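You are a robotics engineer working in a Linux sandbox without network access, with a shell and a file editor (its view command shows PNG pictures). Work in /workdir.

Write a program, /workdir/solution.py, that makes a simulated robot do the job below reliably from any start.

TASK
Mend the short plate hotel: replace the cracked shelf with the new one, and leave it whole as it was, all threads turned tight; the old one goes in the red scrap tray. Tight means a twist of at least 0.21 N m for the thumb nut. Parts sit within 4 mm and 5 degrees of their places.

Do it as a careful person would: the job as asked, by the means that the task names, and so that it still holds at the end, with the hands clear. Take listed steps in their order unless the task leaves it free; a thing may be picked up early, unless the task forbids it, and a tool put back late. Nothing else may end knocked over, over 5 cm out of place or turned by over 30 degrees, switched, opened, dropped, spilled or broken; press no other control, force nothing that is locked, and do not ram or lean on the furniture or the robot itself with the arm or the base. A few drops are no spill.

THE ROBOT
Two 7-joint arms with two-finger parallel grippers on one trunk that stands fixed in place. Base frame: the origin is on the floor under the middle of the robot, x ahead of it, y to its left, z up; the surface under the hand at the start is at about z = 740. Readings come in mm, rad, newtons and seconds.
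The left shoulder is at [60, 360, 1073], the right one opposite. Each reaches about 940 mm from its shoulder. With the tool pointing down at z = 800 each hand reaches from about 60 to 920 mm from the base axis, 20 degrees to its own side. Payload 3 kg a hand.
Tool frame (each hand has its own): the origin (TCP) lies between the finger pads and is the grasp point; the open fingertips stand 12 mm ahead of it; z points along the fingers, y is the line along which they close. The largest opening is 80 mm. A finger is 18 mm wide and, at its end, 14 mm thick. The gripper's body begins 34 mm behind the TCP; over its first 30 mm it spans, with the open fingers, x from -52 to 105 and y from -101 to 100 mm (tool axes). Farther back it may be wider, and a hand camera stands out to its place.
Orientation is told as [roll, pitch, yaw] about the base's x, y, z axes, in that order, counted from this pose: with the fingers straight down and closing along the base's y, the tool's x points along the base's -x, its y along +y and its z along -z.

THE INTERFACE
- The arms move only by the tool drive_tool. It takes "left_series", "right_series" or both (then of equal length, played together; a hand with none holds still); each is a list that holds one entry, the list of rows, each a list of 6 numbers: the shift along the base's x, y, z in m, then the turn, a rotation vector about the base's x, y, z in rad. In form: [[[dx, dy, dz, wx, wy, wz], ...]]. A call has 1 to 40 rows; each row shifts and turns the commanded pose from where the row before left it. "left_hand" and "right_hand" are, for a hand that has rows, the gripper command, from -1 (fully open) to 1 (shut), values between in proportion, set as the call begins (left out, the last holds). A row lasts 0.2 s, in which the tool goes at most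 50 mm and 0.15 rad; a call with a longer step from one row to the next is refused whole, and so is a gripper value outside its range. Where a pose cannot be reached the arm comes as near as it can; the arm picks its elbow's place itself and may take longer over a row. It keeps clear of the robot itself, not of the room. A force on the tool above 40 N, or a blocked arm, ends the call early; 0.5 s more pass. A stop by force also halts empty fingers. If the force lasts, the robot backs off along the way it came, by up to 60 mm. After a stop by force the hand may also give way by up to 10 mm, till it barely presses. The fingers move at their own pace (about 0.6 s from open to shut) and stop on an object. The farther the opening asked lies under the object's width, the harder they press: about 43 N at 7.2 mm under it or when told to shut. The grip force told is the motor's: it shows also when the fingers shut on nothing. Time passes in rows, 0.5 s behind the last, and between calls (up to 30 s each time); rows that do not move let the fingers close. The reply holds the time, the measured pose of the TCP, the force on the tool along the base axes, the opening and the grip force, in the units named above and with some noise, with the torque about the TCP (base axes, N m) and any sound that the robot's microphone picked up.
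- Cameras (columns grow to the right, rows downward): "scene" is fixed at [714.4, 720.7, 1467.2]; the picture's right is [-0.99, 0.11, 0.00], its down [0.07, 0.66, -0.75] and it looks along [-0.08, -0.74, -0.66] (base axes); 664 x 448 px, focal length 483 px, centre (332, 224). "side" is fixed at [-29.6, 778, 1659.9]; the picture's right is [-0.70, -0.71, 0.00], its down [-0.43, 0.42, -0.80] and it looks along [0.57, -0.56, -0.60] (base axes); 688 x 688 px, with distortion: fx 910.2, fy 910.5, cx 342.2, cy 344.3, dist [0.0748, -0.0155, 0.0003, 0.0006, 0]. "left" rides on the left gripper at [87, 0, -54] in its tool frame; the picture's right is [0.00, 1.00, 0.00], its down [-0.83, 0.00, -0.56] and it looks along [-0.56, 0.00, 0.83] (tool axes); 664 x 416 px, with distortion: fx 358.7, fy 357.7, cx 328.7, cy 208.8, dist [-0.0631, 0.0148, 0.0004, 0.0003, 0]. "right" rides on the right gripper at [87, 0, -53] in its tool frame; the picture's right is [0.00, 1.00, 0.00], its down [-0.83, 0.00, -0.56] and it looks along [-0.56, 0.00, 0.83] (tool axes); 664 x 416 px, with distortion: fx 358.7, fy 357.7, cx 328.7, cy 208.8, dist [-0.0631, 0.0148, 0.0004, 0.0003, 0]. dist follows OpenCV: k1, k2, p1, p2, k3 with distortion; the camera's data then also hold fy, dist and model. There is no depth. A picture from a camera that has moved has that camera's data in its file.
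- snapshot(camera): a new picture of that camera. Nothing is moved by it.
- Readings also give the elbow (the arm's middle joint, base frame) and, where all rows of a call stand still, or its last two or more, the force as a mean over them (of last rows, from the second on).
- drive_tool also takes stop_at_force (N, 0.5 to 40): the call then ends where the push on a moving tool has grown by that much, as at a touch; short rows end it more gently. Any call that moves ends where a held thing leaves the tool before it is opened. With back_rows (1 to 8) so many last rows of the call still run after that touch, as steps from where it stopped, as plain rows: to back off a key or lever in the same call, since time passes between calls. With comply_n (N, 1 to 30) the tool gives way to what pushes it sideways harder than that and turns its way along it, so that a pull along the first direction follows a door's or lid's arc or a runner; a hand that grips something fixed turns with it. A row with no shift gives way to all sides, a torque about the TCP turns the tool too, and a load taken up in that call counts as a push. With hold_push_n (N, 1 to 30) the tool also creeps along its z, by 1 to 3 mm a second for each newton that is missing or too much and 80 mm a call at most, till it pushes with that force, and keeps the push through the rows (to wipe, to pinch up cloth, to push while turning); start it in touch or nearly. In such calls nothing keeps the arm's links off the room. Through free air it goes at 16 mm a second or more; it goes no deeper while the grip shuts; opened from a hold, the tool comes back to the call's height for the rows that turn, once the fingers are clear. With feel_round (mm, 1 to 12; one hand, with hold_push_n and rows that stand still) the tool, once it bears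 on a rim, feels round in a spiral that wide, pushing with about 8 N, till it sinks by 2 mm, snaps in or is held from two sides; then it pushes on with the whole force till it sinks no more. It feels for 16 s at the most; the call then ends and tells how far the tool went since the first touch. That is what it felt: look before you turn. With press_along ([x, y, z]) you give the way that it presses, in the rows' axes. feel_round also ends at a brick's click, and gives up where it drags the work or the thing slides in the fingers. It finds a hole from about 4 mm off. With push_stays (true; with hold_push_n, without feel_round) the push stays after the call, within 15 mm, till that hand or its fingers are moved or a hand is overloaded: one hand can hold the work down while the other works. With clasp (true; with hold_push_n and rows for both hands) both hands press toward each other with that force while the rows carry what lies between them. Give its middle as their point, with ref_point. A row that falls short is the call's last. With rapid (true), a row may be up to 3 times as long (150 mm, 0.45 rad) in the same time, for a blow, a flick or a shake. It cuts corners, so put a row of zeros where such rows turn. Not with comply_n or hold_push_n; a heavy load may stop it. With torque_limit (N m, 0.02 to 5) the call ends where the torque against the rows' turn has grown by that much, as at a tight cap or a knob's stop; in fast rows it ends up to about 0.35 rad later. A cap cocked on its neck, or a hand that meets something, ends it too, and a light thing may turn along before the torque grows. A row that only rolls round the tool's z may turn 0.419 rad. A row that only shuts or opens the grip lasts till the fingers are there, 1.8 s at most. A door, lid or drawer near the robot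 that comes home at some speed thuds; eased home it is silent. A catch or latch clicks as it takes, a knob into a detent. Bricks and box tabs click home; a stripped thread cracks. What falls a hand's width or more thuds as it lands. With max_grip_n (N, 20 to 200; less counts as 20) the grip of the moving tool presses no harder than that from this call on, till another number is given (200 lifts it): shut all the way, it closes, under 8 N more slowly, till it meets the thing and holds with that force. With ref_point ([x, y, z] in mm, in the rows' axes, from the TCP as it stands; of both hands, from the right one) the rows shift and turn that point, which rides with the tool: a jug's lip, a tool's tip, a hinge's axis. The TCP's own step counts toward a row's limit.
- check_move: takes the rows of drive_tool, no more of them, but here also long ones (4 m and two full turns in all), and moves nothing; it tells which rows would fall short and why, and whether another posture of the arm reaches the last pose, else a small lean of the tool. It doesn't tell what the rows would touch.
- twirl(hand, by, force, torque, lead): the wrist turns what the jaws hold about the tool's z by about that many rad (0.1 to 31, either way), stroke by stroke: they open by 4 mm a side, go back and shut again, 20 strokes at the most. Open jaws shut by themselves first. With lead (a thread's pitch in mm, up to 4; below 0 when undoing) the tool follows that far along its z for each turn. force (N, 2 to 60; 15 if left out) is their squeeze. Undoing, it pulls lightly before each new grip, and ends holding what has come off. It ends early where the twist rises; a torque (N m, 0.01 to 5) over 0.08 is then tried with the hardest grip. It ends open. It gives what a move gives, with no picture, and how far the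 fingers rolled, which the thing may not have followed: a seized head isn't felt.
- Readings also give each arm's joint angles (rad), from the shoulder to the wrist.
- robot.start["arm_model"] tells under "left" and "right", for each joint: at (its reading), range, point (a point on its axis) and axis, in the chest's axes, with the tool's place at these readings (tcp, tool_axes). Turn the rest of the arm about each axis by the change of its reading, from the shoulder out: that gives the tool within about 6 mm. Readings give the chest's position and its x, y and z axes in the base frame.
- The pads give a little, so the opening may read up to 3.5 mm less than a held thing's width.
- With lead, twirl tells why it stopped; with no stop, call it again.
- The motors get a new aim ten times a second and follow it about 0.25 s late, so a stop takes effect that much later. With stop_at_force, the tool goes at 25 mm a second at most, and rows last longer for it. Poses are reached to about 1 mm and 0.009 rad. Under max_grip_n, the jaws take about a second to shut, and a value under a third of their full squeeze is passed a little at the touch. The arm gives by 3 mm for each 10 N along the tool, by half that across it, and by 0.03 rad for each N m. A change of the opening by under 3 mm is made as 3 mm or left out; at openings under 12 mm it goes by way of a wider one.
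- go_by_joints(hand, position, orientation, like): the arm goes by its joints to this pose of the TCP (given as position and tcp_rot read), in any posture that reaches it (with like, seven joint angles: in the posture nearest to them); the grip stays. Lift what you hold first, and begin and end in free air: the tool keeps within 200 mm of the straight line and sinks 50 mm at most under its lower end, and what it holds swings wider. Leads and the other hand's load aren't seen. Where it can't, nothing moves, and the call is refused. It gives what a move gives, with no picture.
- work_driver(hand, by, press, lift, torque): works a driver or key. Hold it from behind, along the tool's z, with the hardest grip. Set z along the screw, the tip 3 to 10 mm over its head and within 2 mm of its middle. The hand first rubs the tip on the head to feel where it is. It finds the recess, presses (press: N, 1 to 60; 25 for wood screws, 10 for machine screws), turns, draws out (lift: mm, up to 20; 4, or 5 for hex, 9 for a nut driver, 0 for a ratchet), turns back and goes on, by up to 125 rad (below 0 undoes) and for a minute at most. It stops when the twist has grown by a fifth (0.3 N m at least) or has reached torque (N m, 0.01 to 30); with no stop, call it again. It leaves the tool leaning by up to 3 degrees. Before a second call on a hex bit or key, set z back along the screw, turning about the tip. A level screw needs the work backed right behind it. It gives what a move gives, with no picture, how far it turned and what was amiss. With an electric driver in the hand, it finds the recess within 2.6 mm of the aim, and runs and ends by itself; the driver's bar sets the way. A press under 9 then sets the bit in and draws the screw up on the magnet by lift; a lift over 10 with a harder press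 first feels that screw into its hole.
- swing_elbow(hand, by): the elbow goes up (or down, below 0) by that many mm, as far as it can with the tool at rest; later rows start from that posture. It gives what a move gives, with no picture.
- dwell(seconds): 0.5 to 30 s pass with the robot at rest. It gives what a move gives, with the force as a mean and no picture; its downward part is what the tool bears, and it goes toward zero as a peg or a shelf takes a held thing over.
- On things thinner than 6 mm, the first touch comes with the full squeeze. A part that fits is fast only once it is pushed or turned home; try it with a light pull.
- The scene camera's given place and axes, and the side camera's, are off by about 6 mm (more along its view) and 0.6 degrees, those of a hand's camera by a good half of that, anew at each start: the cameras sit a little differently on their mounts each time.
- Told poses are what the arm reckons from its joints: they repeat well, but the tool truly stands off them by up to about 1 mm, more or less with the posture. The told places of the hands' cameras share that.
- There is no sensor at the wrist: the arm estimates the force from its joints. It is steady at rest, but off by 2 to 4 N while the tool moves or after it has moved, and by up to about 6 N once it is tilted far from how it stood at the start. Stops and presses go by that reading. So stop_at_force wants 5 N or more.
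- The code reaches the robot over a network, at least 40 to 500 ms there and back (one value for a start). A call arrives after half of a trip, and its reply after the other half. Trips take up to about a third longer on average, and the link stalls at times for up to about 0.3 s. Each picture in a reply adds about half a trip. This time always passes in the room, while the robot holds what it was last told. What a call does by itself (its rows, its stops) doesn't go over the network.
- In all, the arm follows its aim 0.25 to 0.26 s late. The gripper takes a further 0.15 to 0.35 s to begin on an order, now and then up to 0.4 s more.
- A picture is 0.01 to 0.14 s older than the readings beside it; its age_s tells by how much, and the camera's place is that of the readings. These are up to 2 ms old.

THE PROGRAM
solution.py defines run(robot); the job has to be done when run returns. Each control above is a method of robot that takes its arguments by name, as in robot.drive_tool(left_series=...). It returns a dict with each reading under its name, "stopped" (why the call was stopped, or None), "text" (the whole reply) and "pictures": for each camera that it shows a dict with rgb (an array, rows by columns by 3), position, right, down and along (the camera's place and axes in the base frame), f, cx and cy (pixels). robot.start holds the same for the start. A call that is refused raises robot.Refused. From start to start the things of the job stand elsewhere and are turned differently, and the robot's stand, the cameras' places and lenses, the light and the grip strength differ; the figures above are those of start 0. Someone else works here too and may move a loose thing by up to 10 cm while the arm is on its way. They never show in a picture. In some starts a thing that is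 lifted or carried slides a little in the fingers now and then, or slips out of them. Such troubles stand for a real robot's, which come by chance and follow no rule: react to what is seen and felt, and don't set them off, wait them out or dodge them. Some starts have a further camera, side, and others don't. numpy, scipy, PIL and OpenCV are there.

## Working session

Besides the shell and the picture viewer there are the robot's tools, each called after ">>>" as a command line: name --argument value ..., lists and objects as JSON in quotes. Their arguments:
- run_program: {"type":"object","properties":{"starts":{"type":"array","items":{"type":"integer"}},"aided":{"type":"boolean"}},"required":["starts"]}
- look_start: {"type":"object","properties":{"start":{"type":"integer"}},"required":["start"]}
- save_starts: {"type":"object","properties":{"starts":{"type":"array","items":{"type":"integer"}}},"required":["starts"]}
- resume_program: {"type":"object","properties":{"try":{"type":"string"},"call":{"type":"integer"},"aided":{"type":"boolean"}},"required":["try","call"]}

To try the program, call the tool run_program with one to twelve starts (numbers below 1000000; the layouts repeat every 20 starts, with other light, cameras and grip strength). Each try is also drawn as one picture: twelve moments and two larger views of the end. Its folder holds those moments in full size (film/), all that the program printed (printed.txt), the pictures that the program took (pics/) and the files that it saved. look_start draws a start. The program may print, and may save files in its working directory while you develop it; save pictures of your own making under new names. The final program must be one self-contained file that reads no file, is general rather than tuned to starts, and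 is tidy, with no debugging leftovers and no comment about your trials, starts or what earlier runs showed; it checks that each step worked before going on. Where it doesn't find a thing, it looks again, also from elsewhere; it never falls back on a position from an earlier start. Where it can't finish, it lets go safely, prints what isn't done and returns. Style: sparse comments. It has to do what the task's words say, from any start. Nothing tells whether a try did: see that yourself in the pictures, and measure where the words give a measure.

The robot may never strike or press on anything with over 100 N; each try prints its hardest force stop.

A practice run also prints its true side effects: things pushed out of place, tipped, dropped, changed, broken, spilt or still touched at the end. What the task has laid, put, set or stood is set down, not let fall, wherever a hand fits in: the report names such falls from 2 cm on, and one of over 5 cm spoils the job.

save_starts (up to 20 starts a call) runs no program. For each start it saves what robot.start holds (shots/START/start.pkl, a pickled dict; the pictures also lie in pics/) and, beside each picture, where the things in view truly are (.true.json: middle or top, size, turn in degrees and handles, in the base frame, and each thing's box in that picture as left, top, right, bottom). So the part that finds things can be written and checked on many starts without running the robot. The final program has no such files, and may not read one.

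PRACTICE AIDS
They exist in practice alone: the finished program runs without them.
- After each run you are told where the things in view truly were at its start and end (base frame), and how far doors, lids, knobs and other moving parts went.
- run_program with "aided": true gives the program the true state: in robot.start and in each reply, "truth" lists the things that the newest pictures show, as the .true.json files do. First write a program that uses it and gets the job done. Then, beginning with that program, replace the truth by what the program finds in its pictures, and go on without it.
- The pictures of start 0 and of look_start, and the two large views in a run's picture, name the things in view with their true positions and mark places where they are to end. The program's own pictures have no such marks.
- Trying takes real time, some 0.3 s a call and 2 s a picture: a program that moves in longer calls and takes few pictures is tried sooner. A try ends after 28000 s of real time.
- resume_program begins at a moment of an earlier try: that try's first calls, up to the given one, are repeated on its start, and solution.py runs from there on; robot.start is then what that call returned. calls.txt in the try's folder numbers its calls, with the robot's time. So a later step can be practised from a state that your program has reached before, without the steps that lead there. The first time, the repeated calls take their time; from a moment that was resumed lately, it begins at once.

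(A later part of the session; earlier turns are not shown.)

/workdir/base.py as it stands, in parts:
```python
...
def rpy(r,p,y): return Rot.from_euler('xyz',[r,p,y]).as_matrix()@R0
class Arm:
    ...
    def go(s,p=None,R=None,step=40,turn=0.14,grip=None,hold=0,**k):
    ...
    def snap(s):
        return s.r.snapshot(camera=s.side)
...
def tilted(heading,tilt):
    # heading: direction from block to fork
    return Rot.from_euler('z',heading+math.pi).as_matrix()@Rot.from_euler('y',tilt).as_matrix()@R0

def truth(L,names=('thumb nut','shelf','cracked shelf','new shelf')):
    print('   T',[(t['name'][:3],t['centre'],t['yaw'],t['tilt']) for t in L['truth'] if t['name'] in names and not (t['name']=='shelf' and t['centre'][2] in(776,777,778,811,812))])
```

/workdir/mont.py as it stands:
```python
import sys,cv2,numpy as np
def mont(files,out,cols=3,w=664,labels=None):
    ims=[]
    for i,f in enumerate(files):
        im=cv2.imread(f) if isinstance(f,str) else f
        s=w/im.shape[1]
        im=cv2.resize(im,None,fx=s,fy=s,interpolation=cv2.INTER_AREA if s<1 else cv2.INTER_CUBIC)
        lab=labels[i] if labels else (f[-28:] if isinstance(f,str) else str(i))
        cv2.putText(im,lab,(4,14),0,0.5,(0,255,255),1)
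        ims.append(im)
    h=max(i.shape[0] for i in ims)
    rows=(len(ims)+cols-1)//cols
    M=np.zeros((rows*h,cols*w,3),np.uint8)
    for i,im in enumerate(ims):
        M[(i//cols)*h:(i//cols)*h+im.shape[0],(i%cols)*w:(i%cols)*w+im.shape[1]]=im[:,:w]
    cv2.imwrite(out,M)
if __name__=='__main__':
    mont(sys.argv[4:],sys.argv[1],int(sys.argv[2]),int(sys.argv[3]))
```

View /workdir/v/a.png

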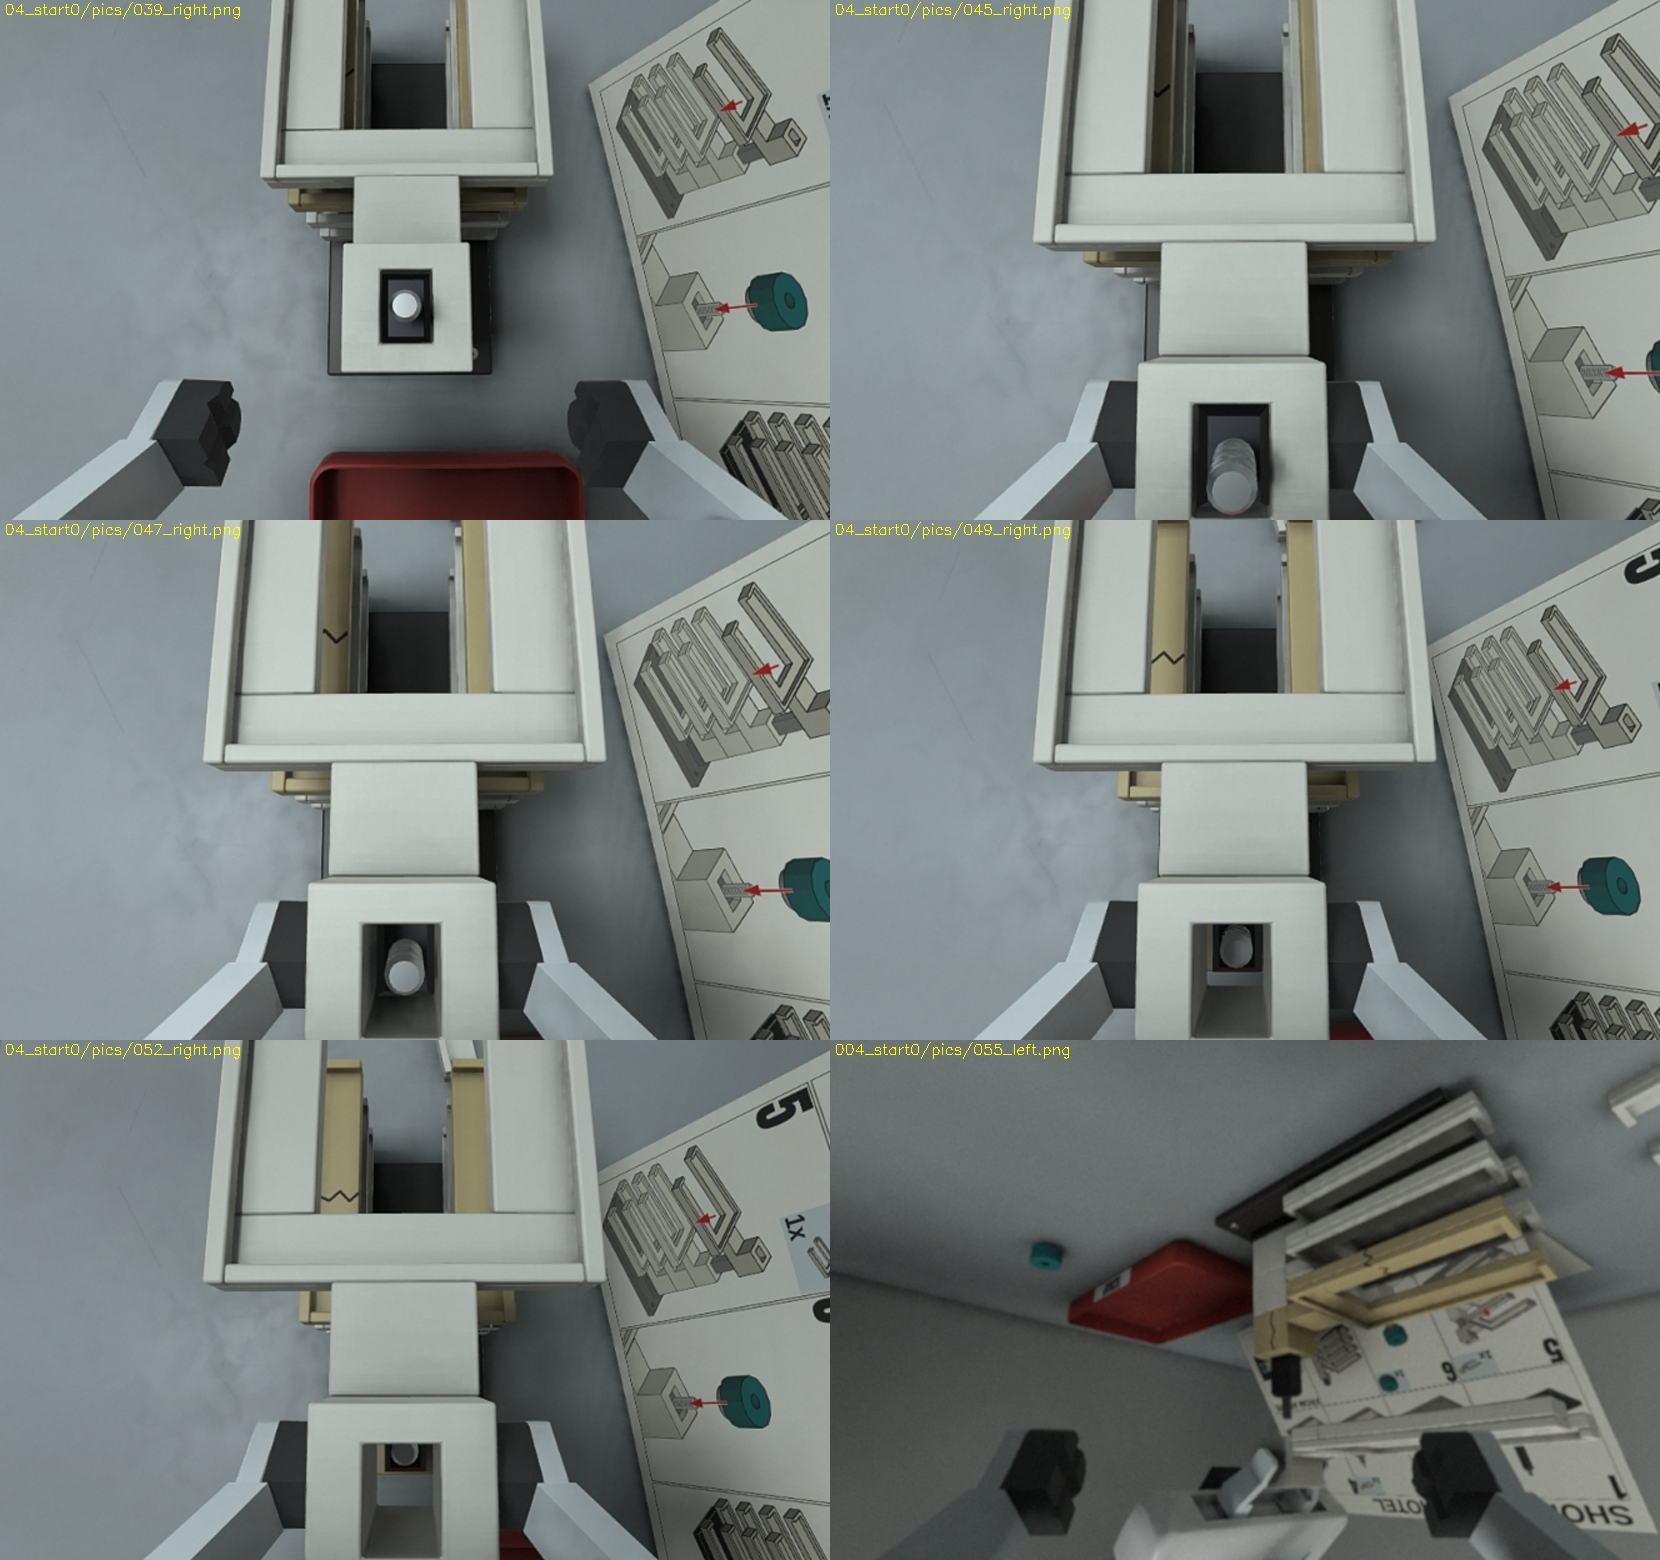

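```bash
cd /workdir; tail -7 runs/004_start0/calls.txt; cat base.py > solution.py; cat >> solution.py <<'E'
def run(robot):
    R=Arm(robot,'right'); T=tilted(math.pi/2,0.75); R.R=T
    for off in ([0,0],[1,0],[2,0],[0,-1.5],[0,3]):
        x,y=674.5+off[0],-104.5+off[1]
        R.go([x,y,922],T,step=8,hold=2)
        print('OFF',off)
        R.go([x,y,897],T,step=2,stop_at_force=6)
        truth(R.snap())
        R.go([x,y,925],T,step=5)
    R.go([675,-105,960],step=10)
    R.go([505,-105,960],T); R.go([505,-105,785],T); R.snap()
    R.go([505,-105,750],T,step=2,stop_at_force=5)
    R.go(grip=-1,hold=4); truth(R.snap())
    R.go([505,-130,800],T); R.snap()
    R.go([505,-135,960],T)
    R.go([675,-135,940],T); R.snap()
    R.go([675,-135,890],T,step=10); R.snap()
    R.go([675,-105,852],T,step=4,hold=2,stop_at_force=8); R.snap()
    R.go(grip=1,hold=6); truth(R.snap()); robot.snapshot(camera='scene')
    R.go([675,-105,950],step=5,hold=2); truth(R.snap())
    R.go([505,-105,960],T); R.go([400,-60,800],T)
    R.go([400,-60,750],T,step=2,stop_at_force=5)
    R.go(grip=-1,hold=4); truth(R.snap())
    R.go([400,-85,800],T); R.go([400,-85,960],T)
    R.go([675,-135,930],T); R.snap()
    R.go([675,-135,960],T)
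    R.go([675,-105,950],rpy(0,0,-1.3)); R.snap()
    R.go([675,-105,950],rpy(0,0,0)); R.snap()
    R.go([590,-105,930],rpy(0,0,0))
    R.go([650,-105,930],rpy(0,-0.6,0)); R.snap()
E
```

```text
41 236.6 s drive_tool
42 236.8 s snapshot
43 239.5 s drive_tool
44 239.6 s snapshot
45 242.1 s drive_tool
46 244.5 s drive_tool
47 244.7 s snapshot
```

>>> resume_program --try "runs/004_start0" --call 44 --aided true

```text
start 0: the program ran to its end; ended at 323 s after 58 calls; force stops 0; side effects: none; picture: runs/005_start0/film.png
truly, at the start (base frame, mm): shelf middle [675.0, -21.0, 777.0], turned -90.0 degrees; shelf middle [675.0, -21.0, 812.0], turned -90.0 degrees; new shelf middle [735.0, 245.0, 757.0], turned 100.0 degrees; shelf middle [675.0, -21.0, 882.0], turned -90.0 degrees; thumb nut middle [675.0, -105.0, 910.0], turned -90.0 degrees; cracked shelf middle [675.0, -21.0, 847.0], turned -90.0 degrees; scrap top [695.0, -310.0, 744.0], turned -90.0 degrees; blue well insert middle [640.0, 420.0, 753.0], turned -90.0 degrees; green well insert middle [715.0, 420.0, 753.0], turned -90.0 degrees
truly, at the end (base frame, mm): shelf middle [675.0, -21.0, 776.0], turned -90.0 degrees; shelf middle [675.0, -21.0, 811.0], turned -90.0 degrees; new shelf middle [735.0, 245.0, 757.0], turned 100.0 degrees; shelf middle [506.0, -21.0, 757.0], turned -90.0 degrees; thumb nut middle [541.0, -301.0, 749.0], turned 154.0 degrees; cracked shelf middle [400.0, 24.0, 757.0], turned -90.0 degrees; scrap top [695.0, -310.0, 744.0], turned -90.0 degrees; red scrap tray middle [695.0, -310.0, 755.0], turned -90.0 degrees; leaflet middle [926.0, -141.0, 873.0], turned -81.0 degrees; blue well insert middle [640.0, 420.0, 753.0], turned -90.0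 degrees; green well insert middle [640.0, 492.0, 753.0], turned -90.0 degrees; yellow well insert middle [640.0, 565.0, 753.0], turned -90.0 degrees
nt [400. -60. 800.] at [399.4, -59.9, 799.4] [0.002, 0.735, -1.569] F [0.3, 0.3, -1.1] M [-0.28, 0.07, 0.09] w 35.9 43.0 q [0.23, 0.35, 0.4, 2.5, 1.82, 0.48, 0.4] elb -288.0 None
right t 307.0 want [400. -60. 750.] at [399.7, -60.5, 761.4] [0.002, 0.75, -1.571] F [-0.5, 0.2, 0.9] M [-0.14, 0.21, -0.07] w 35.9 42.7 q [0.24, 0.48, 0.37, 2.44, 1.9, 0.49, 0.26] elb -280.9 stopped in row 22 (right hand): the force on the tool changed by as much as was asked; the commanded pose now lies on the row's line, as far along as the tool got
right t 309.2 want [399.7 -60.5 761.4] at [399.7, -60.8, 761.5] [0.011, 0.737, -1.564] F [-0.2, 0.2, 1.5] M [-0.32, 0.18, 0.04] w 79.9 0.0 q [0.24, 0.48, 0.37, 2.44, 1.91, 0.48, 0.26] elb -280.1 None
   T [('new', [735.0, 245.0, 757.0], 100.0, 0), ('she', [506.0, -21.0, 757.0], -90.0, 0), ('thu', [541.0, -301.0, 749.0], 154.0, 0), ('cra', [400.0, 24.0, 757.0], -90.0, 0)]
right t 310.5 want [400. -85. 800.] at [399.8, -84.8, 799.4] [0.0, 0.738, -1.572] F [-0.2, -0.9, 0.9] M [0.02, 0.1, 0.08] w 79.9 0.1 q [0.19, 0.32, 0.38, 2.54, 1.78, 0.52, 0.39] elb -297.1 None
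right t 311.9 want [400. -85. 960.] at [399.8, -85.1, 959.5] [-0.002, 0.735, -1.575] F [0.9, 0.6, 0.7] M [-0.3, 0.2, 0.17] w 79.9 0.1 q [0.18, -0.22, 0.39, 2.7, 1.35, 0.7, 1.02] elb -329.0 None
right t 314.2 want [ 675. -135.  930.] at [675.8, -135.1, 928.9] [-0.003, 0.737, -1.571] F [0.5, -0.7, 0.0] M [0.01, -0.01, 0.21] w 79.9 0.0 q [0.04, 0.48, 0.2, 1.88, 0.9, 0.85, 1.14] elb -336.0 None
right t 315.2 want [ 675. -135.  960.] at [675.5, -134.5, 959.3] [0.0, 0.736, -1.572] F [-0.3, -0.7, -0.1] M [-0.08, -0.06, 0.18] w 79.9 0.0 q [0.04, 0.42, 0.19, 1.88, 0.88, 0.89, 1.19] elb -335.9 None
right t 317.1 want [ 675. -105.  950.] at [676.0, -105.1, 950.0] [0.005, -0.012, -1.304] F [0.1, 1.2, 1.5] M [-0.15, 0.0, -0.15] w 79.9 0.1 q [0.44, 0.48, -0.04, 1.72, 0.01, 0.94, 1.69] elb -271.0 None
right t 319.9 want [ 675. -105.  950.] at [675.4, -104.5, 949.0] [0.0, -0.014, 0.005] F [0.4, 0.6, 0.9] M [-0.05, 0.18, 0.11] w 79.9 0.1 q [0.25, 0.48, 0.16, 1.73, -0.1, 0.92, 0.45] elb -293.2 None
right t 321.4 want [ 590. -105.  930.] at [589.6, -104.5, 929.7] [0.002, -0.018, 0.0] F [1.0, 1.5, -0.1] M [-0.35, 0.26, -0.01] w 79.9 0.1 q [0.27, 0.3, 0.18, 2.08, -0.09, 0.76, 0.51] elb -299.9 None
right t 323.1 want [ 650. -105.  930.] at [650.1, -103.9, 929.5] [0.001, -0.618, 0.003] F [0.0, 0.6, 0.5] M [-0.15, 0.04, 0.04] w 79.9 0.1 q [0.66, 0.37, -0.33, 2.14, -0.97, 0.12, 1.32] elb -265.8 None
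```

```bash
cd /workdir; d=$(ls -d runs/* | tail -1); echo $d; head -42 $d/printed.txt | grep -A2 OFF | sed 's/ q .*elb/ /; s/the force on the tool.*/FORCE/' | cut -c1-250; ls $d/pics/*.png | xargs -n1 basename | tr '\n' ' '
```

```text
runs/005_start0
OFF [0, 0]
right t 244.8 want [ 674.5 -104.5  897. ] at [674.5, -104.6, 897.0] [-0.005, 0.751, -1.578] F [1.6, -0.5, -0.6] M [-0.45, 0.39, 0.31] w 35.9 43.3  -325.0 None
   T [('new', [735.0, 245.0, 757.0], 100.0, 0), ('she', [675.0, -21.0, 892.0], -90.0, 1), ('thu', [541.0, -301.0, 749.0], 154.0, 0), ('cra', [675.0, -21.0, 846.0], -90.0, 1)]
--
OFF [1, 0]
right t 251.4 want [ 675.5 -104.5  897. ] at [674.8, -104.5, 897.2] [-0.005, 0.75, -1.578] F [-0.4, -0.7, -1.1] M [-0.12, 0.04, 0.03] w 35.9 43.0  -325.1 None
   T [('new', [735.0, 245.0, 757.0], 100.0, 0), ('she', [675.0, -21.0, 892.0], -90.0, 1), ('thu', [541.0, -301.0, 749.0], 154.0, 0), ('cra', [675.0, -21.0, 846.0], -90.0, 1)]
--
OFF [2, 0]
right t 256.6 want [ 676.5 -104.5  897. ] at [675.3, -104.0, 916.9] [-0.007, 0.751, -1.58] F [-2.9, -0.6, 0.0] M [-0.2, 0.04, -0.08] w 35.9 43.3  -326.1 stopped in row 6 (right hand): FORCE
   T [('new', [735.0, 245.0, 757.0], 100.0, 0), ('she', [676.0, -20.0, 911.0], -90.0, 1), ('thu', [541.0, -301.0, 749.0], 154.0, 0), ('cra', [675.0, -21.0, 846.0], -90.0, 1)]
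--
OFF [0, -1.5]
right t 260.9 want [ 674.5 -106.   897. ] at [674.7, -104.7, 915.5] [0.002, 0.754, -1.566] F [-1.3, 1.6, -1.0] M [-0.25, 0.02, 0.11] w 35.9 43.1  -327.0 stopped in row 6 (right hand): FORCE
   T [('new', [735.0, 245.0, 757.0], 100.0, 0), ('she', [674.0, -21.0, 910.0], -90.0, 1), ('thu', [541.0, -301.0, 749.0], 154.0, 0), ('cra', [675.0, -21.0, 846.0], -90.0, 1)]
--
OFF [0, 3]
right t 265.4 want [ 674.5 -101.5  897. ] at [675.0, -103.6, 916.1] [-0.002, 0.742, -1.574] F [-0.9, -2.0, -0.7] M [-0.14, 0.3, 0.29] w 35.9 42.8  -324.8 stopped in row 6 (right hand): FORCE
   T [('new', [735.0, 245.0, 757.0], 100.0, 0), ('she', [675.0, -20.0, 910.0], -90.0, 1), ('thu', [541.0, -301.0, 749.0], 154.0, 0), ('cra', [675.0, -21.0, 846.0], -90.0, 1)]
053_right.png 056_right.png 061_right.png 065_right.png 070_right.png 074_right.png 079_right.png 083_right.png 085_right.png 088_right.png 090_right.png 092_right.png 095_right.png 096_scene.png 098_right.png 104_right.png 108_right.png 111_right.png 113_right.png 116_right.png 
```

```bash
cd /workdir; P=runs/005_start0/pics; python3 mont.py v/a.png 2 700 $P/085_right.png $P/095_right.png $P/108_right.png $P/111_right.png $P/113_right.png $P/116_right.png;  d=runs/005_start0; tail -n +30 $d/printed.txt | head -22 | sed 's/ q .*elb/ /; s/the force on the tool.*/FORCE/' | cut -c1-200
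```

```text
right t 279.2 want [ 505.1 -104.4  761.8] at [505.1, -104.2, 760.8] [0.003, 0.754, -1.568] F [0.9, -0.1, 1.4] M [-0.27, 0.17, 0.2] w 79.5 0.1  -312.0 None
   T [('new', [735.0, 245.0, 757.0], 100.0, 0), ('she', [505.0, -21.0, 757.0], -90.0, 0), ('thu', [541.0, -301.0, 749.0], 154.0, 0), ('cra', [675.0, -21.0, 846.0], -90.0, 1)]
right t 280.4 want [ 505. -130.  800.] at [504.8, -130.6, 798.3] [0.002, 0.738, -1.571] F [0.4, -0.6, 1.1] M [-0.01, -0.05, 0.03] w 79.5 0.1  -322.0 None
right t 282.3 want [ 505. -135.  960.] at [504.8, -135.5, 959.1] [0.002, 0.737, -1.573] F [0.6, -0.2, 0.4] M [-0.32, 0.09, -0.01] w 79.5 0.1  -334.9 None
right t 283.9 want [ 675. -135.  940.] at [674.8, -135.2, 939.2] [-0.002, 0.738, -1.569] F [0.1, -0.5, 1.0] M [-0.18, 0.08, 0.03] w 79.5 0.0  -335.0 None
right t 285.8 want [ 675. -135.  890.] at [674.6, -135.6, 888.7] [0.002, 0.74, -1.571] F [0.9, -0.8, 1.6] M [-0.06, 0.14, 0.2] w 79.5 0.0  -334.0 None
right t 289.6 want [ 675. -105.  852.] at [674.7, -105.7, 851.2] [0.002, 0.738, -1.571] F [0.3, -0.3, 0.4] M [-0.36, 0.18, 0.15] w 79.5 0.1  -322.2 None
right t 292.9 want [ 675. -105.  852.] at [674.5, -105.7, 851.3] [0.002, 0.738, -1.571] F [-0.6, -0.4, 0.5] M [-0.39, 0.2, 0.15] w 35.9 43.1  -322.2 None
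   T [('new', [735.0, 245.0, 757.0], 100.0, 0), ('she', [505.0, -21.0, 757.0], -90.0, 0), ('thu', [541.0, -301.0, 749.0], 154.0, 0), ('cra', [675.0, -21.0, 846.0], -90.0, 1)]
right t 298.4 want [ 675. -105.  950.] at [674.8, -105.7, 949.3] [0.002, 0.737, -1.571] F [0.4, 0.0, -0.5] M [-0.23, 0.1, -0.11] w 35.9 43.4  -326.1 None
   T [('new', [735.0, 245.0, 757.0], 100.0, 0), ('she', [505.0, -21.0, 757.0], -90.0, 0), ('thu', [541.0, -301.0, 749.0], 154.0, 0), ('cra', [675.0, -21.0, 944.0], -90.0, 1)]
right t 300.2 want [ 505. -105.  960.] at [505.0, -105.9, 958.5] [0.002, 0.735, -1.571] F [2.2, -0.8, -0.1] M [-0.31, 0.05, 0.36] w 35.9 42.9  -327.9 None
right t 302.0 want [400. -60. 800.] at [399.4, -59.9, 799.4] [0.002, 0.735, -1.569] F [0.3, 0.3, -1.1] M [-0.28, 0.07, 0.09] w 35.9 43.0  -288.0 None
right t 307.0 want [400. -60. 750.] at [399.7, -60.5, 761.4] [0.002, 0.75, -1.571] F [-0.5, 0.2, 0.9] M [-0.14, 0.21, -0.07] w 35.9 42.7  -280.9 stopped in row 22 (right hand): FORCE
right t 309.2 want [399.7 -60.5 761.4] at [399.7, -60.8, 761.5] [0.011, 0.737, -1.564] F [-0.2, 0.2, 1.5] M [-0.32, 0.18, 0.04] w 79.9 0.0  -280.1 None
   T [('new', [735.0, 245.0, 757.0], 100.0, 0), ('she', [506.0, -21.0, 757.0], -90.0, 0), ('thu', [541.0, -301.0, 749.0], 154.0, 0), ('cra', [400.0, 24.0, 757.0], -90.0, 0)]
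right t 310.5 want [400. -85. 800.] at [399.8, -84.8, 799.4] [0.0, 0.738, -1.572] F [-0.2, -0.9, 0.9] M [0.02, 0.1, 0.08] w 79.9 0.1  -297.1 None
right t 311.9 want [400. -85. 960.] at [399.8, -85.1, 959.5] [-0.002, 0.735, -1.575] F [0.9, 0.6, 0.7] M [-0.3, 0.2, 0.17] w 79.9 0.1  -329.0 None
right t 314.2 want [ 675. -135.  930.] at [675.8, -135.1, 928.9] [-0.003, 0.737, -1.571] F [0.5, -0.7, 0.0] M [0.01, -0.01, 0.21] w 79.9 0.0  -336.0 None
right t 315.2 want [ 675. -135.  960.] at [675.5, -134.5, 959.3] [0.0, 0.736, -1.572] F [-0.3, -0.7, -0.1] M [-0.08, -0.06, 0.18] w 79.9 0.0  -335.9 None
right t 317.1 want [ 675. -105.  950.] at [676.0, -105.1, 950.0] [0.005, -0.012, -1.304] F [0.1, 1.2, 1.5] M [-0.15, 0.0, -0.15] w 79.9 0.1  -271.0 None
right t 319.9 want [ 675. -105.  950.] at [675.4, -104.5, 949.0] [0.0, -0.014, 0.005] F [0.4, 0.6, 0.9] M [-0.05, 0.18, 0.11] w 79.9 0.1  -293.2 None
```

View /workdir/v/a.png

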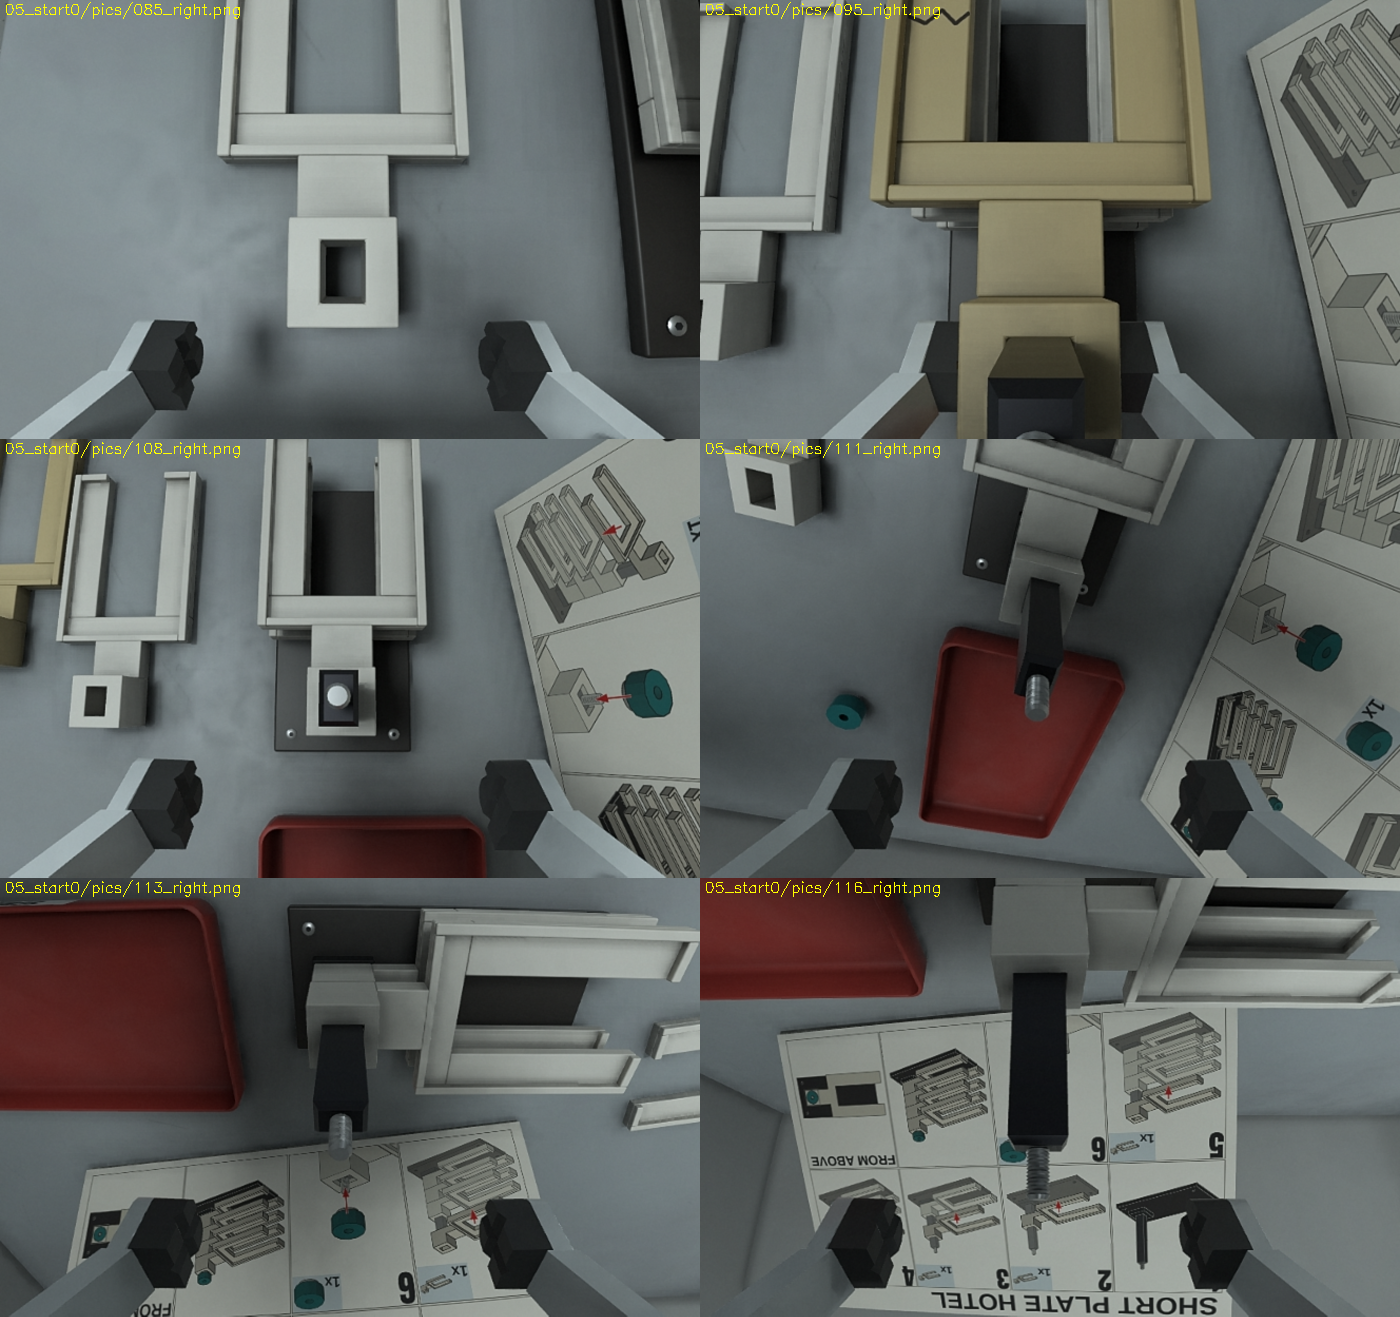

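```bash
cd /workdir; cat base.py > solution.py; cat >> solution.py <<'E'
def run(robot):
    global print
    print=lambda *a: None
    R=Arm(robot,'right'); L=Arm(robot,'left')
    T={t['name']:t for t in robot.start['truth']}
    n=np.array(T['thumb nut']['centre'])+np.r_[np.random.uniform(-3,3,2),0]
    s=T['new shelf']; a=math.radians(s['yaw']); b=np.array(s['centre'])+84*np.array([math.cos(a),math.sin(a),0])
    L.go([n[0]-120,n[1]+370,1080],hold=1); L.snap()
    R.go([n[0]-20,n[1]+20,1050],rpy(0,0,0),hold=1); R.snap()
    R.go([n[0],n[1],965],rpy(0,0,1.5),hold=1); R.snap()
    R.go([n[0],n[1],965],rpy(0,0,0.2),hold=1); R.snap()
    R.go([n[0],n[1],965],rpy(0,0,-1.1),hold=1); R.snap()
    R.go([n[0],n[1]-35,945],tilted(math.pi/2,0.75),hold=1); R.snap()
    R.go([n[0]-60,n[1]-170,1000],rpy(0,0,0),hold=1); R.snap()
    L.go([s['centre'][0],s['centre'][1]+10,930],hold=1); L.snap()
    robot.snapshot(camera='scene')
E
```

```text
(no output)
```

>>> run_program --starts '[1,4,5,9,10,13,16,17]' --aided true

```text
start 1: the program ran to its end; ended at 21 s after 17 calls; force stops 0; side effects: none; picture: runs/006_start1/film.png
truly, at the start (base frame, mm): shelf middle [775.0, -21.0, 777.0], turned -90.0 degrees; shelf middle [775.0, -21.0, 812.0], turned -90.0 degrees; new shelf middle [728.0, 273.0, 757.0], turned 5.0 degrees; shelf middle [775.0, -21.0, 882.0], turned -90.0 degrees; thumb nut middle [775.0, -105.0, 910.0], turned -90.0 degrees; cracked shelf middle [775.0, -21.0, 847.0], turned -90.0 degrees; scrap top [795.0, -310.0, 744.0], turned -90.0 degrees
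truly, at the end (base frame, mm): shelf middle [775.0, -21.0, 777.0], turned -90.0 degrees; shelf middle [775.0, -21.0, 812.0], turned -90.0 degrees; new shelf middle [728.0, 273.0, 757.0], turned 5.0 degrees; shelf middle [775.0, -21.0, 882.0], turned -90.0 degrees; thumb nut middle [775.0, -105.0, 910.0], turned -90.0 degrees; cracked shelf middle [775.0, -21.0, 847.0], turned -90.0 degrees; scrap top [795.0, -310.0, 744.0], turned -90.0 degrees; blue well insert middle [740.0, 420.0, 753.0], turned -90.0 degrees; green well insert middle [815.0, 420.0, 753.0], turned -90.0 degrees; red scrap tray middle [795.0, -310.0, 755.0], turned -90.0 degrees; green well insert middle [740.0, 492.0, 753.0], turned -90.0 degrees; blue well insert middle [815.0, 492.0, 753.0], turned -90.0 degrees; deep lid middle [925.0, 495.0, 764.0], turned -88.0 degrees; yellow well insert middle [815.0, 565.0, 753.0], turned -90.0 degrees

start 4: the program ran to its end; ended at 23 s after 17 calls; force stops 0; side effects: none; picture: runs/006_start4/film.png
truly, at the start (base frame, mm): shelf middle [575.0, -21.0, 777.0], turned -90.0 degrees; shelf middle [575.0, -21.0, 812.0], turned -90.0 degrees; new shelf middle [483.0, 268.0, 757.0], turned -144.0 degrees; shelf middle [575.0, -21.0, 882.0], turned -90.0 degrees; thumb nut middle [575.0, -105.0, 910.0], turned -90.0 degrees; cracked shelf middle [575.0, -21.0, 847.0], turned -90.0 degrees; scrap top [595.0, -310.0, 744.0], turned -90.0 degrees; red scrap tray middle [595.0, -310.0, 755.0], turned -90.0 degrees; blue well insert middle [540.0, 420.0, 753.0], turned -90.0 degrees; green well insert middle [615.0, 420.0, 753.0], turned -90.0 degrees
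truly, at the end (base frame, mm): shelf middle [575.0, -21.0, 777.0], turned -90.0 degrees; shelf middle [575.0, -21.0, 812.0], turned -90.0 degrees; new shelf middle [483.0, 268.0, 757.0], turned -144.0 degrees; shelf middle [575.0, -21.0, 882.0], turned -90.0 degrees; thumb nut middle [575.0, -105.0, 910.0], turned -90.0 degrees; cracked shelf middle [575.0, -21.0, 847.0], turned -90.0 degrees; scrap top [595.0, -310.0, 744.0], turned -90.0 degrees; blue well insert middle [540.0, 420.0, 753.0], turned -90.0 degrees; green well insert middle [615.0, 420.0, 753.0], turned -90.0 degrees; red scrap tray middle [595.0, -310.0, 755.0], turned -90.0 degrees; green well insert middle [540.0, 492.0, 753.0], turned -90.0 degrees; blue well insert middle [615.0, 492.0, 753.0], turned -90.0 degrees; yellow well insert middle [540.0, 565.0, 753.0], turned -90.0 degrees; yellow well insert middle [615.0, 565.0, 753.0], turned -90.0 degrees; deep lid middle [725.0, 495.0, 764.0], turned -88.0 degrees

start 5: the program ran to its end; ended at 24 s after 17 calls; force stops 0; side effects: none; picture: runs/006_start5/film.png
truly, at the start (base frame, mm): shelf middle [575.0, -21.0, 777.0], turned -90.0 degrees; shelf middle [575.0, -21.0, 812.0], turned -90.0 degrees; new shelf middle [597.0, 251.0, 757.0], turned 72.0 degrees; shelf middle [575.0, -21.0, 882.0], turned -90.0 degrees; thumb nut middle [575.0, -105.0, 910.0], turned -90.0 degrees; cracked shelf middle [575.0, -21.0, 847.0], turned -90.0 degrees; scrap top [595.0, -310.0, 744.0], turned -90.0 degrees; blue well insert middle [540.0, 420.0, 753.0], turned -90.0 degrees; green well insert middle [615.0, 420.0, 753.0], turned -90.0 degrees; leaflet middle [795.0, -163.0, 873.0], turned -93.0 degrees;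 green well insert middle [540.0, 492.0, 753.0], turned -90.0 degrees; blue well insert middle [615.0, 492.0, 753.0], turned -90.0 degrees; red scrap tray middle [595.0, -310.0, 755.0], turned -90.0 degrees
truly, at the end (base frame, mm): shelf middle [575.0, -21.0, 777.0], turned -90.0 degrees; shelf middle [575.0, -21.0, 812.0], turned -90.0 degrees; new shelf middle [597.0, 251.0, 757.0], turned 72.0 degrees; shelf middle [575.0, -21.0, 882.0], turned -90.0 degrees; thumb nut middle [575.0, -105.0, 910.0], turned -90.0 degrees; cracked shelf middle [575.0, -21.0, 847.0], turned -90.0 degrees; scrap top [595.0, -310.0, 744.0], turned -90.0 degrees; green well insert middle [615.0, 420.0, 753.0], turned -90.0 degrees; blue well insert middle [540.0, 420.0, 753.0], turned -90.0 degrees; red scrap tray middle [595.0, -310.0, 755.0], turned -90.0 degrees; blue well insert middle [615.0, 492.0, 753.0], turned -90.0 degrees; green well insert middle [540.0, 492.0, 753.0], turned -90.0 degrees; deep lid middle [725.0, 495.0, 764.0], turned -88.0 degrees; leaflet middle [795.0, -163.0, 873.0], turned -93.0 degrees; yellow well insert middle [615.0, 565.0, 753.0], turned -90.0 degrees; yellow well insert middle [540.0, 565.0, 753.0], turned -90.0 degrees

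start 9: the program ran to its end; ended at 26 s after 17 calls; force stops 0; side effects: none; picture: runs/006_start9/film.png
truly, at the start (base frame, mm): shelf middle [575.0, -21.0, 777.0], turned -90.0 degrees; shelf middle [575.0, -21.0, 812.0], turned -90.0 degrees; new shelf middle [588.0, 216.0, 757.0], turned -101.0 degrees; shelf middle [575.0, -21.0, 882.0], turned -90.0 degrees; thumb nut middle [575.0, -105.0, 910.0], turned -90.0 degrees; cracked shelf middle [575.0, -21.0, 847.0], turned -90.0 degrees; scrap top [595.0, -310.0, 744.0], turned -90.0 degrees; red scrap tray middle [595.0, -310.0, 755.0], turned -90.0 degrees; leaflet middle [815.0, -132.0, 873.0], turned -96.0 degrees
truly, at the end (base frame, mm): shelf middle [575.0, -21.0, 777.0], turned -90.0 degrees; shelf middle [575.0, -21.0, 812.0], turned -90.0 degrees; new shelf middle [588.0, 216.0, 757.0], turned -101.0 degrees; shelf middle [575.0, -21.0, 882.0], turned -90.0 degrees; thumb nut middle [575.0, -105.0, 910.0], turned -90.0 degrees; cracked shelf middle [575.0, -21.0, 847.0], turned -90.0 degrees; scrap top [595.0, -310.0, 744.0], turned -90.0 degrees; green well insert middle [615.0, 420.0, 753.0], turned -90.0 degrees; blue well insert middle [540.0, 420.0, 753.0], turned -90.0 degrees; red scrap tray middle [595.0, -310.0, 755.0], turned -90.0 degrees; blue well insert middle [615.0, 492.0, 753.0], turned -90.0 degrees; deep lid middle [725.0, 495.0, 764.0], turned -88.0 degrees; leaflet middle [815.0, -132.0, 873.0], turned -96.0 degrees

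start 10: the program ran to its end; ended at 22 s after 17 calls; force stops 0; side effects: none; picture: runs/006_start10/film.png
truly, at the start (base frame, mm): shelf middle [675.0, -21.0, 777.0], turned -90.0 degrees; shelf middle [675.0, -21.0, 812.0], turned -90.0 degrees; new shelf middle [542.0, 167.0, 757.0], turned 9.0 degrees; shelf middle [675.0, -20.0, 882.0], turned -90.0 degrees; thumb nut middle [675.0, -105.0, 910.0], turned -90.0 degrees; cracked shelf middle [675.0, -21.0, 847.0], turned -90.0 degrees; scrap top [695.0, -310.0, 744.0], turned -90.0 degrees; red scrap tray middle [695.0, -310.0, 755.0], turned -90.0 degrees
truly, at the end (base frame, mm): shelf middle [675.0, -21.0, 777.0], turned -90.0 degrees; shelf middle [675.0, -21.0, 812.0], turned -90.0 degrees; new shelf middle [542.0, 167.0, 757.0], turned 9.0 degrees; shelf middle [675.0, -20.0, 882.0], turned -90.0 degrees; thumb nut middle [675.0, -105.0, 910.0], turned -90.0 degrees; cracked shelf middle [675.0, -21.0, 847.0], turned -90.0 degrees; scrap top [695.0, -310.0, 744.0], turned -90.0 degrees; red scrap tray middle [695.0, -310.0, 755.0], turned -90.0 degrees; blue well insert middle [640.0, 420.0, 753.0], turned -90.0 degrees; green well insert middle [715.0, 420.0, 753.0], turned -90.0 degrees; blue well insert middle [715.0, 492.0, 753.0], turned -90.0 degrees

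start 13: the program ran to its end; ended at 21 s after 17 calls; force stops 0; side effects: none; picture: runs/006_start13/film.png
truly, at the start (base frame, mm): shelf middle [675.0, -21.0, 777.0], turned -90.0 degrees; shelf middle [675.0, -21.0, 812.0], turned -90.0 degrees; new shelf middle [788.0, 258.0, 757.0], turned -156.0 degrees; shelf middle [675.0, -20.0, 882.0], turned -90.0 degrees; thumb nut middle [675.0, -105.0, 910.0], turned -90.0 degrees; cracked shelf middle [675.0, -21.0, 847.0], turned -90.0 degrees; scrap top [695.0, -310.0, 744.0], turned -90.0 degrees; red scrap tray middle [695.0, -310.0, 755.0], turned -90.0 degrees; blue well insert middle [640.0, 420.0, 753.0], turned -90.0 degrees; green well insert middle [715.0, 420.0, 753.0], turned -90.0 degrees
truly, at the end (base frame, mm): shelf middle [675.0, -21.0, 777.0], turned -90.0 degrees; shelf middle [675.0, -21.0, 812.0], turned -90.0 degrees; new shelf middle [788.0, 258.0, 757.0], turned -156.0 degrees; shelf middle [675.0, -20.0, 882.0], turned -90.0 degrees; thumb nut middle [675.0, -105.0, 910.0], turned -90.0 degrees; cracked shelf middle [675.0, -21.0, 847.0], turned -90.0 degrees; scrap top [695.0, -310.0, 744.0], turned -90.0 degrees; green well insert middle [715.0, 420.0, 753.0], turned -90.0 degrees; red scrap tray middle [695.0, -310.0, 755.0], turned -90.0 degrees; deep lid middle [825.0, 495.0, 764.0], turned -88.0 degrees; blue well insert middle [715.0, 492.0, 753.0], turned -90.0 degrees; leaflet middle [1018.0, -102.0, 873.0], turned -87.0 degrees

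start 16: the program ran to its end; ended at 24 s after 17 calls; force stops 0; side effects: none; picture: runs/006_start16/film.png
truly, at the start (base frame, mm): shelf middle [575.0, -21.0, 777.0], turned -90.0 degrees; shelf middle [575.0, -21.0, 812.0], turned -90.0 degrees; new shelf middle [393.0, 162.0, 757.0], turned -60.0 degrees; shelf middle [575.0, -21.0, 882.0], turned -90.0 degrees; thumb nut middle [575.0, -105.0, 910.0], turned -90.0 degrees; cracked shelf middle [575.0, -21.0, 847.0], turned -90.0 degrees; scrap top [595.0, -310.0, 744.0], turned -90.0 degrees; red scrap tray middle [595.0, -310.0, 755.0], turned -90.0 degrees
truly, at the end (base frame, mm): shelf middle [575.0, -21.0, 777.0], turned -90.0 degrees; shelf middle [575.0, -21.0, 812.0], turned -90.0 degrees; new shelf middle [393.0, 162.0, 757.0], turned -60.0 degrees; shelf middle [575.0, -21.0, 882.0], turned -90.0 degrees; thumb nut middle [575.0, -105.0, 910.0], turned -90.0 degrees; cracked shelf middle [575.0, -21.0, 847.0], turned -90.0 degrees; scrap top [595.0, -310.0, 744.0], turned -90.0 degrees; red scrap tray middle [595.0, -310.0, 755.0], turned -90.0 degrees; blue well insert middle [540.0, 420.0, 753.0], turned -90.0 degrees; green well insert middle [615.0, 420.0, 753.0], turned -90.0 degrees; green well insert middle [540.0, 492.0, 753.0], turned -90.0 degrees; leaflet middle [872.0, -154.0, 873.0], turned -99.0 degrees; blue well insert middle [615.0, 492.0, 753.0], turned -90.0 degrees

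start 17: the program ran to its end; ended at 27 s after 17 calls; force stops 0; side effects: none; picture: runs/006_start17/film.png
truly, at the start (base frame, mm): shelf middle [575.0, -21.0, 777.0], turned -90.0 degrees; shelf middle [575.0, -21.0, 812.0], turned -90.0 degrees; new shelf middle [701.0, 205.0, 757.0], turned -92.0 degrees; shelf middle [575.0, -21.0, 882.0], turned -90.0 degrees; thumb nut middle [575.0, -105.0, 910.0], turned -90.0 degrees; cracked shelf middle [575.0, -21.0, 847.0], turned -90.0 degrees; scrap top [595.0, -310.0, 744.0], turned -90.0 degrees; red scrap tray middle [595.0, -310.0, 755.0], turned -90.0 degrees; green well insert middle [615.0, 420.0, 753.0], turned -90.0 degrees
truly, at the end (base frame, mm): shelf middle [575.0, -21.0, 777.0], turned -90.0 degrees; shelf middle [575.0, -21.0, 812.0], turned -90.0 degrees; new shelf middle [701.0, 205.0, 757.0], turned -92.0 degrees; shelf middle [575.0, -21.0, 882.0], turned -90.0 degrees; thumb nut middle [575.0, -105.0, 910.0], turned -90.0 degrees; cracked shelf middle [575.0, -21.0, 847.0], turned -90.0 degrees; scrap top [595.0, -310.0, 744.0], turned -90.0 degrees; red scrap tray middle [595.0, -310.0, 755.0], turned -90.0 degrees; green well insert middle [615.0, 420.0, 753.0], turned -90.0 degrees; blue well insert middle [540.0, 420.0, 753.0], turned -90.0 degrees; deep lid middle [725.0, 495.0, 764.0], turned -88.0 degrees; leaflet middle [916.0, -110.0, 873.0], turned -90.0 degrees
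```

```bash
cd /workdir; ls runs; ls runs/006*/pics/*.png | xargs -n1 basename | tr '\n' ' '
```

```text
002_start0
003_start0
004_start0
005_start0
006_start1
006_start10
006_start13
006_start16
006_start17
006_start4
006_start5
006_start9
000_left.png 000_right.png 000_scene.png 000_side.png 002_left.png 004_right.png 007_right.png 009_right.png 012_right.png 014_right.png 017_right.png 019_left.png 020_scene.png 000_left.png 000_right.png 000_scene.png 000_side.png 002_left.png 004_right.png 007_right.png 009_right.png 012_right.png 014_right.png 017_right.png 019_left.png 020_scene.png 000_left.png 000_right.png 000_scene.png 000_side.png 002_left.png 004_right.png 007_right.png 009_right.png 012_right.png 014_right.png 017_right.png 019_left.png 020_scene.png 000_left.png 000_right.png 000_scene.png 000_side.png 002_left.png 004_right.png 007_right.png 009_right.png 012_right.png 014_right.png 017_right.png 019_left.png 020_scene.png 000_left.png 000_right.png 000_scene.png 000_side.png 002_left.png 005_right.png 007_right.png 010_right.png 012_right.png 015_right.png 017_right.png 020_left.png 021_scene.png 000_left.png 000_right.png 000_scene.png 000_side.png 002_left.png 004_right.png 007_right.png 009_right.png 012_right.png 014_right.png 017_right.png 019_left.png 020_scene.png 000_left.png 000_right.png 000_scene.png 000_side.png 002_left.png 004_right.png 007_right.png 009_right.png 012_right.png 014_right.png 017_right.png 019_left.png 020_scene.png 000_left.png 000_right.png 000_scene.png 000_side.png 002_left.png 004_right.png 007_right.png 009_right.png 012_right.png 014_right.png 017_right.png 019_left.png 020_scene.png 
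```

```bash
cd /workdir; python3 - <<'E'
import glob
from mont import mont
f=[];l=[]
for s in [1,5,9,10,16,17]:
    L=sorted(glob.glob(f'runs/006_start{s}/pics/*left.png')); R=sorted(glob.glob(f'runs/006_start{s}/pics/*right.png'))
    f+=[L[1],L[2],R[4]]; l+=[str(s)]*3
mont(f,'v/a.png',3,460,l)
E
```

```text
(no output)
```

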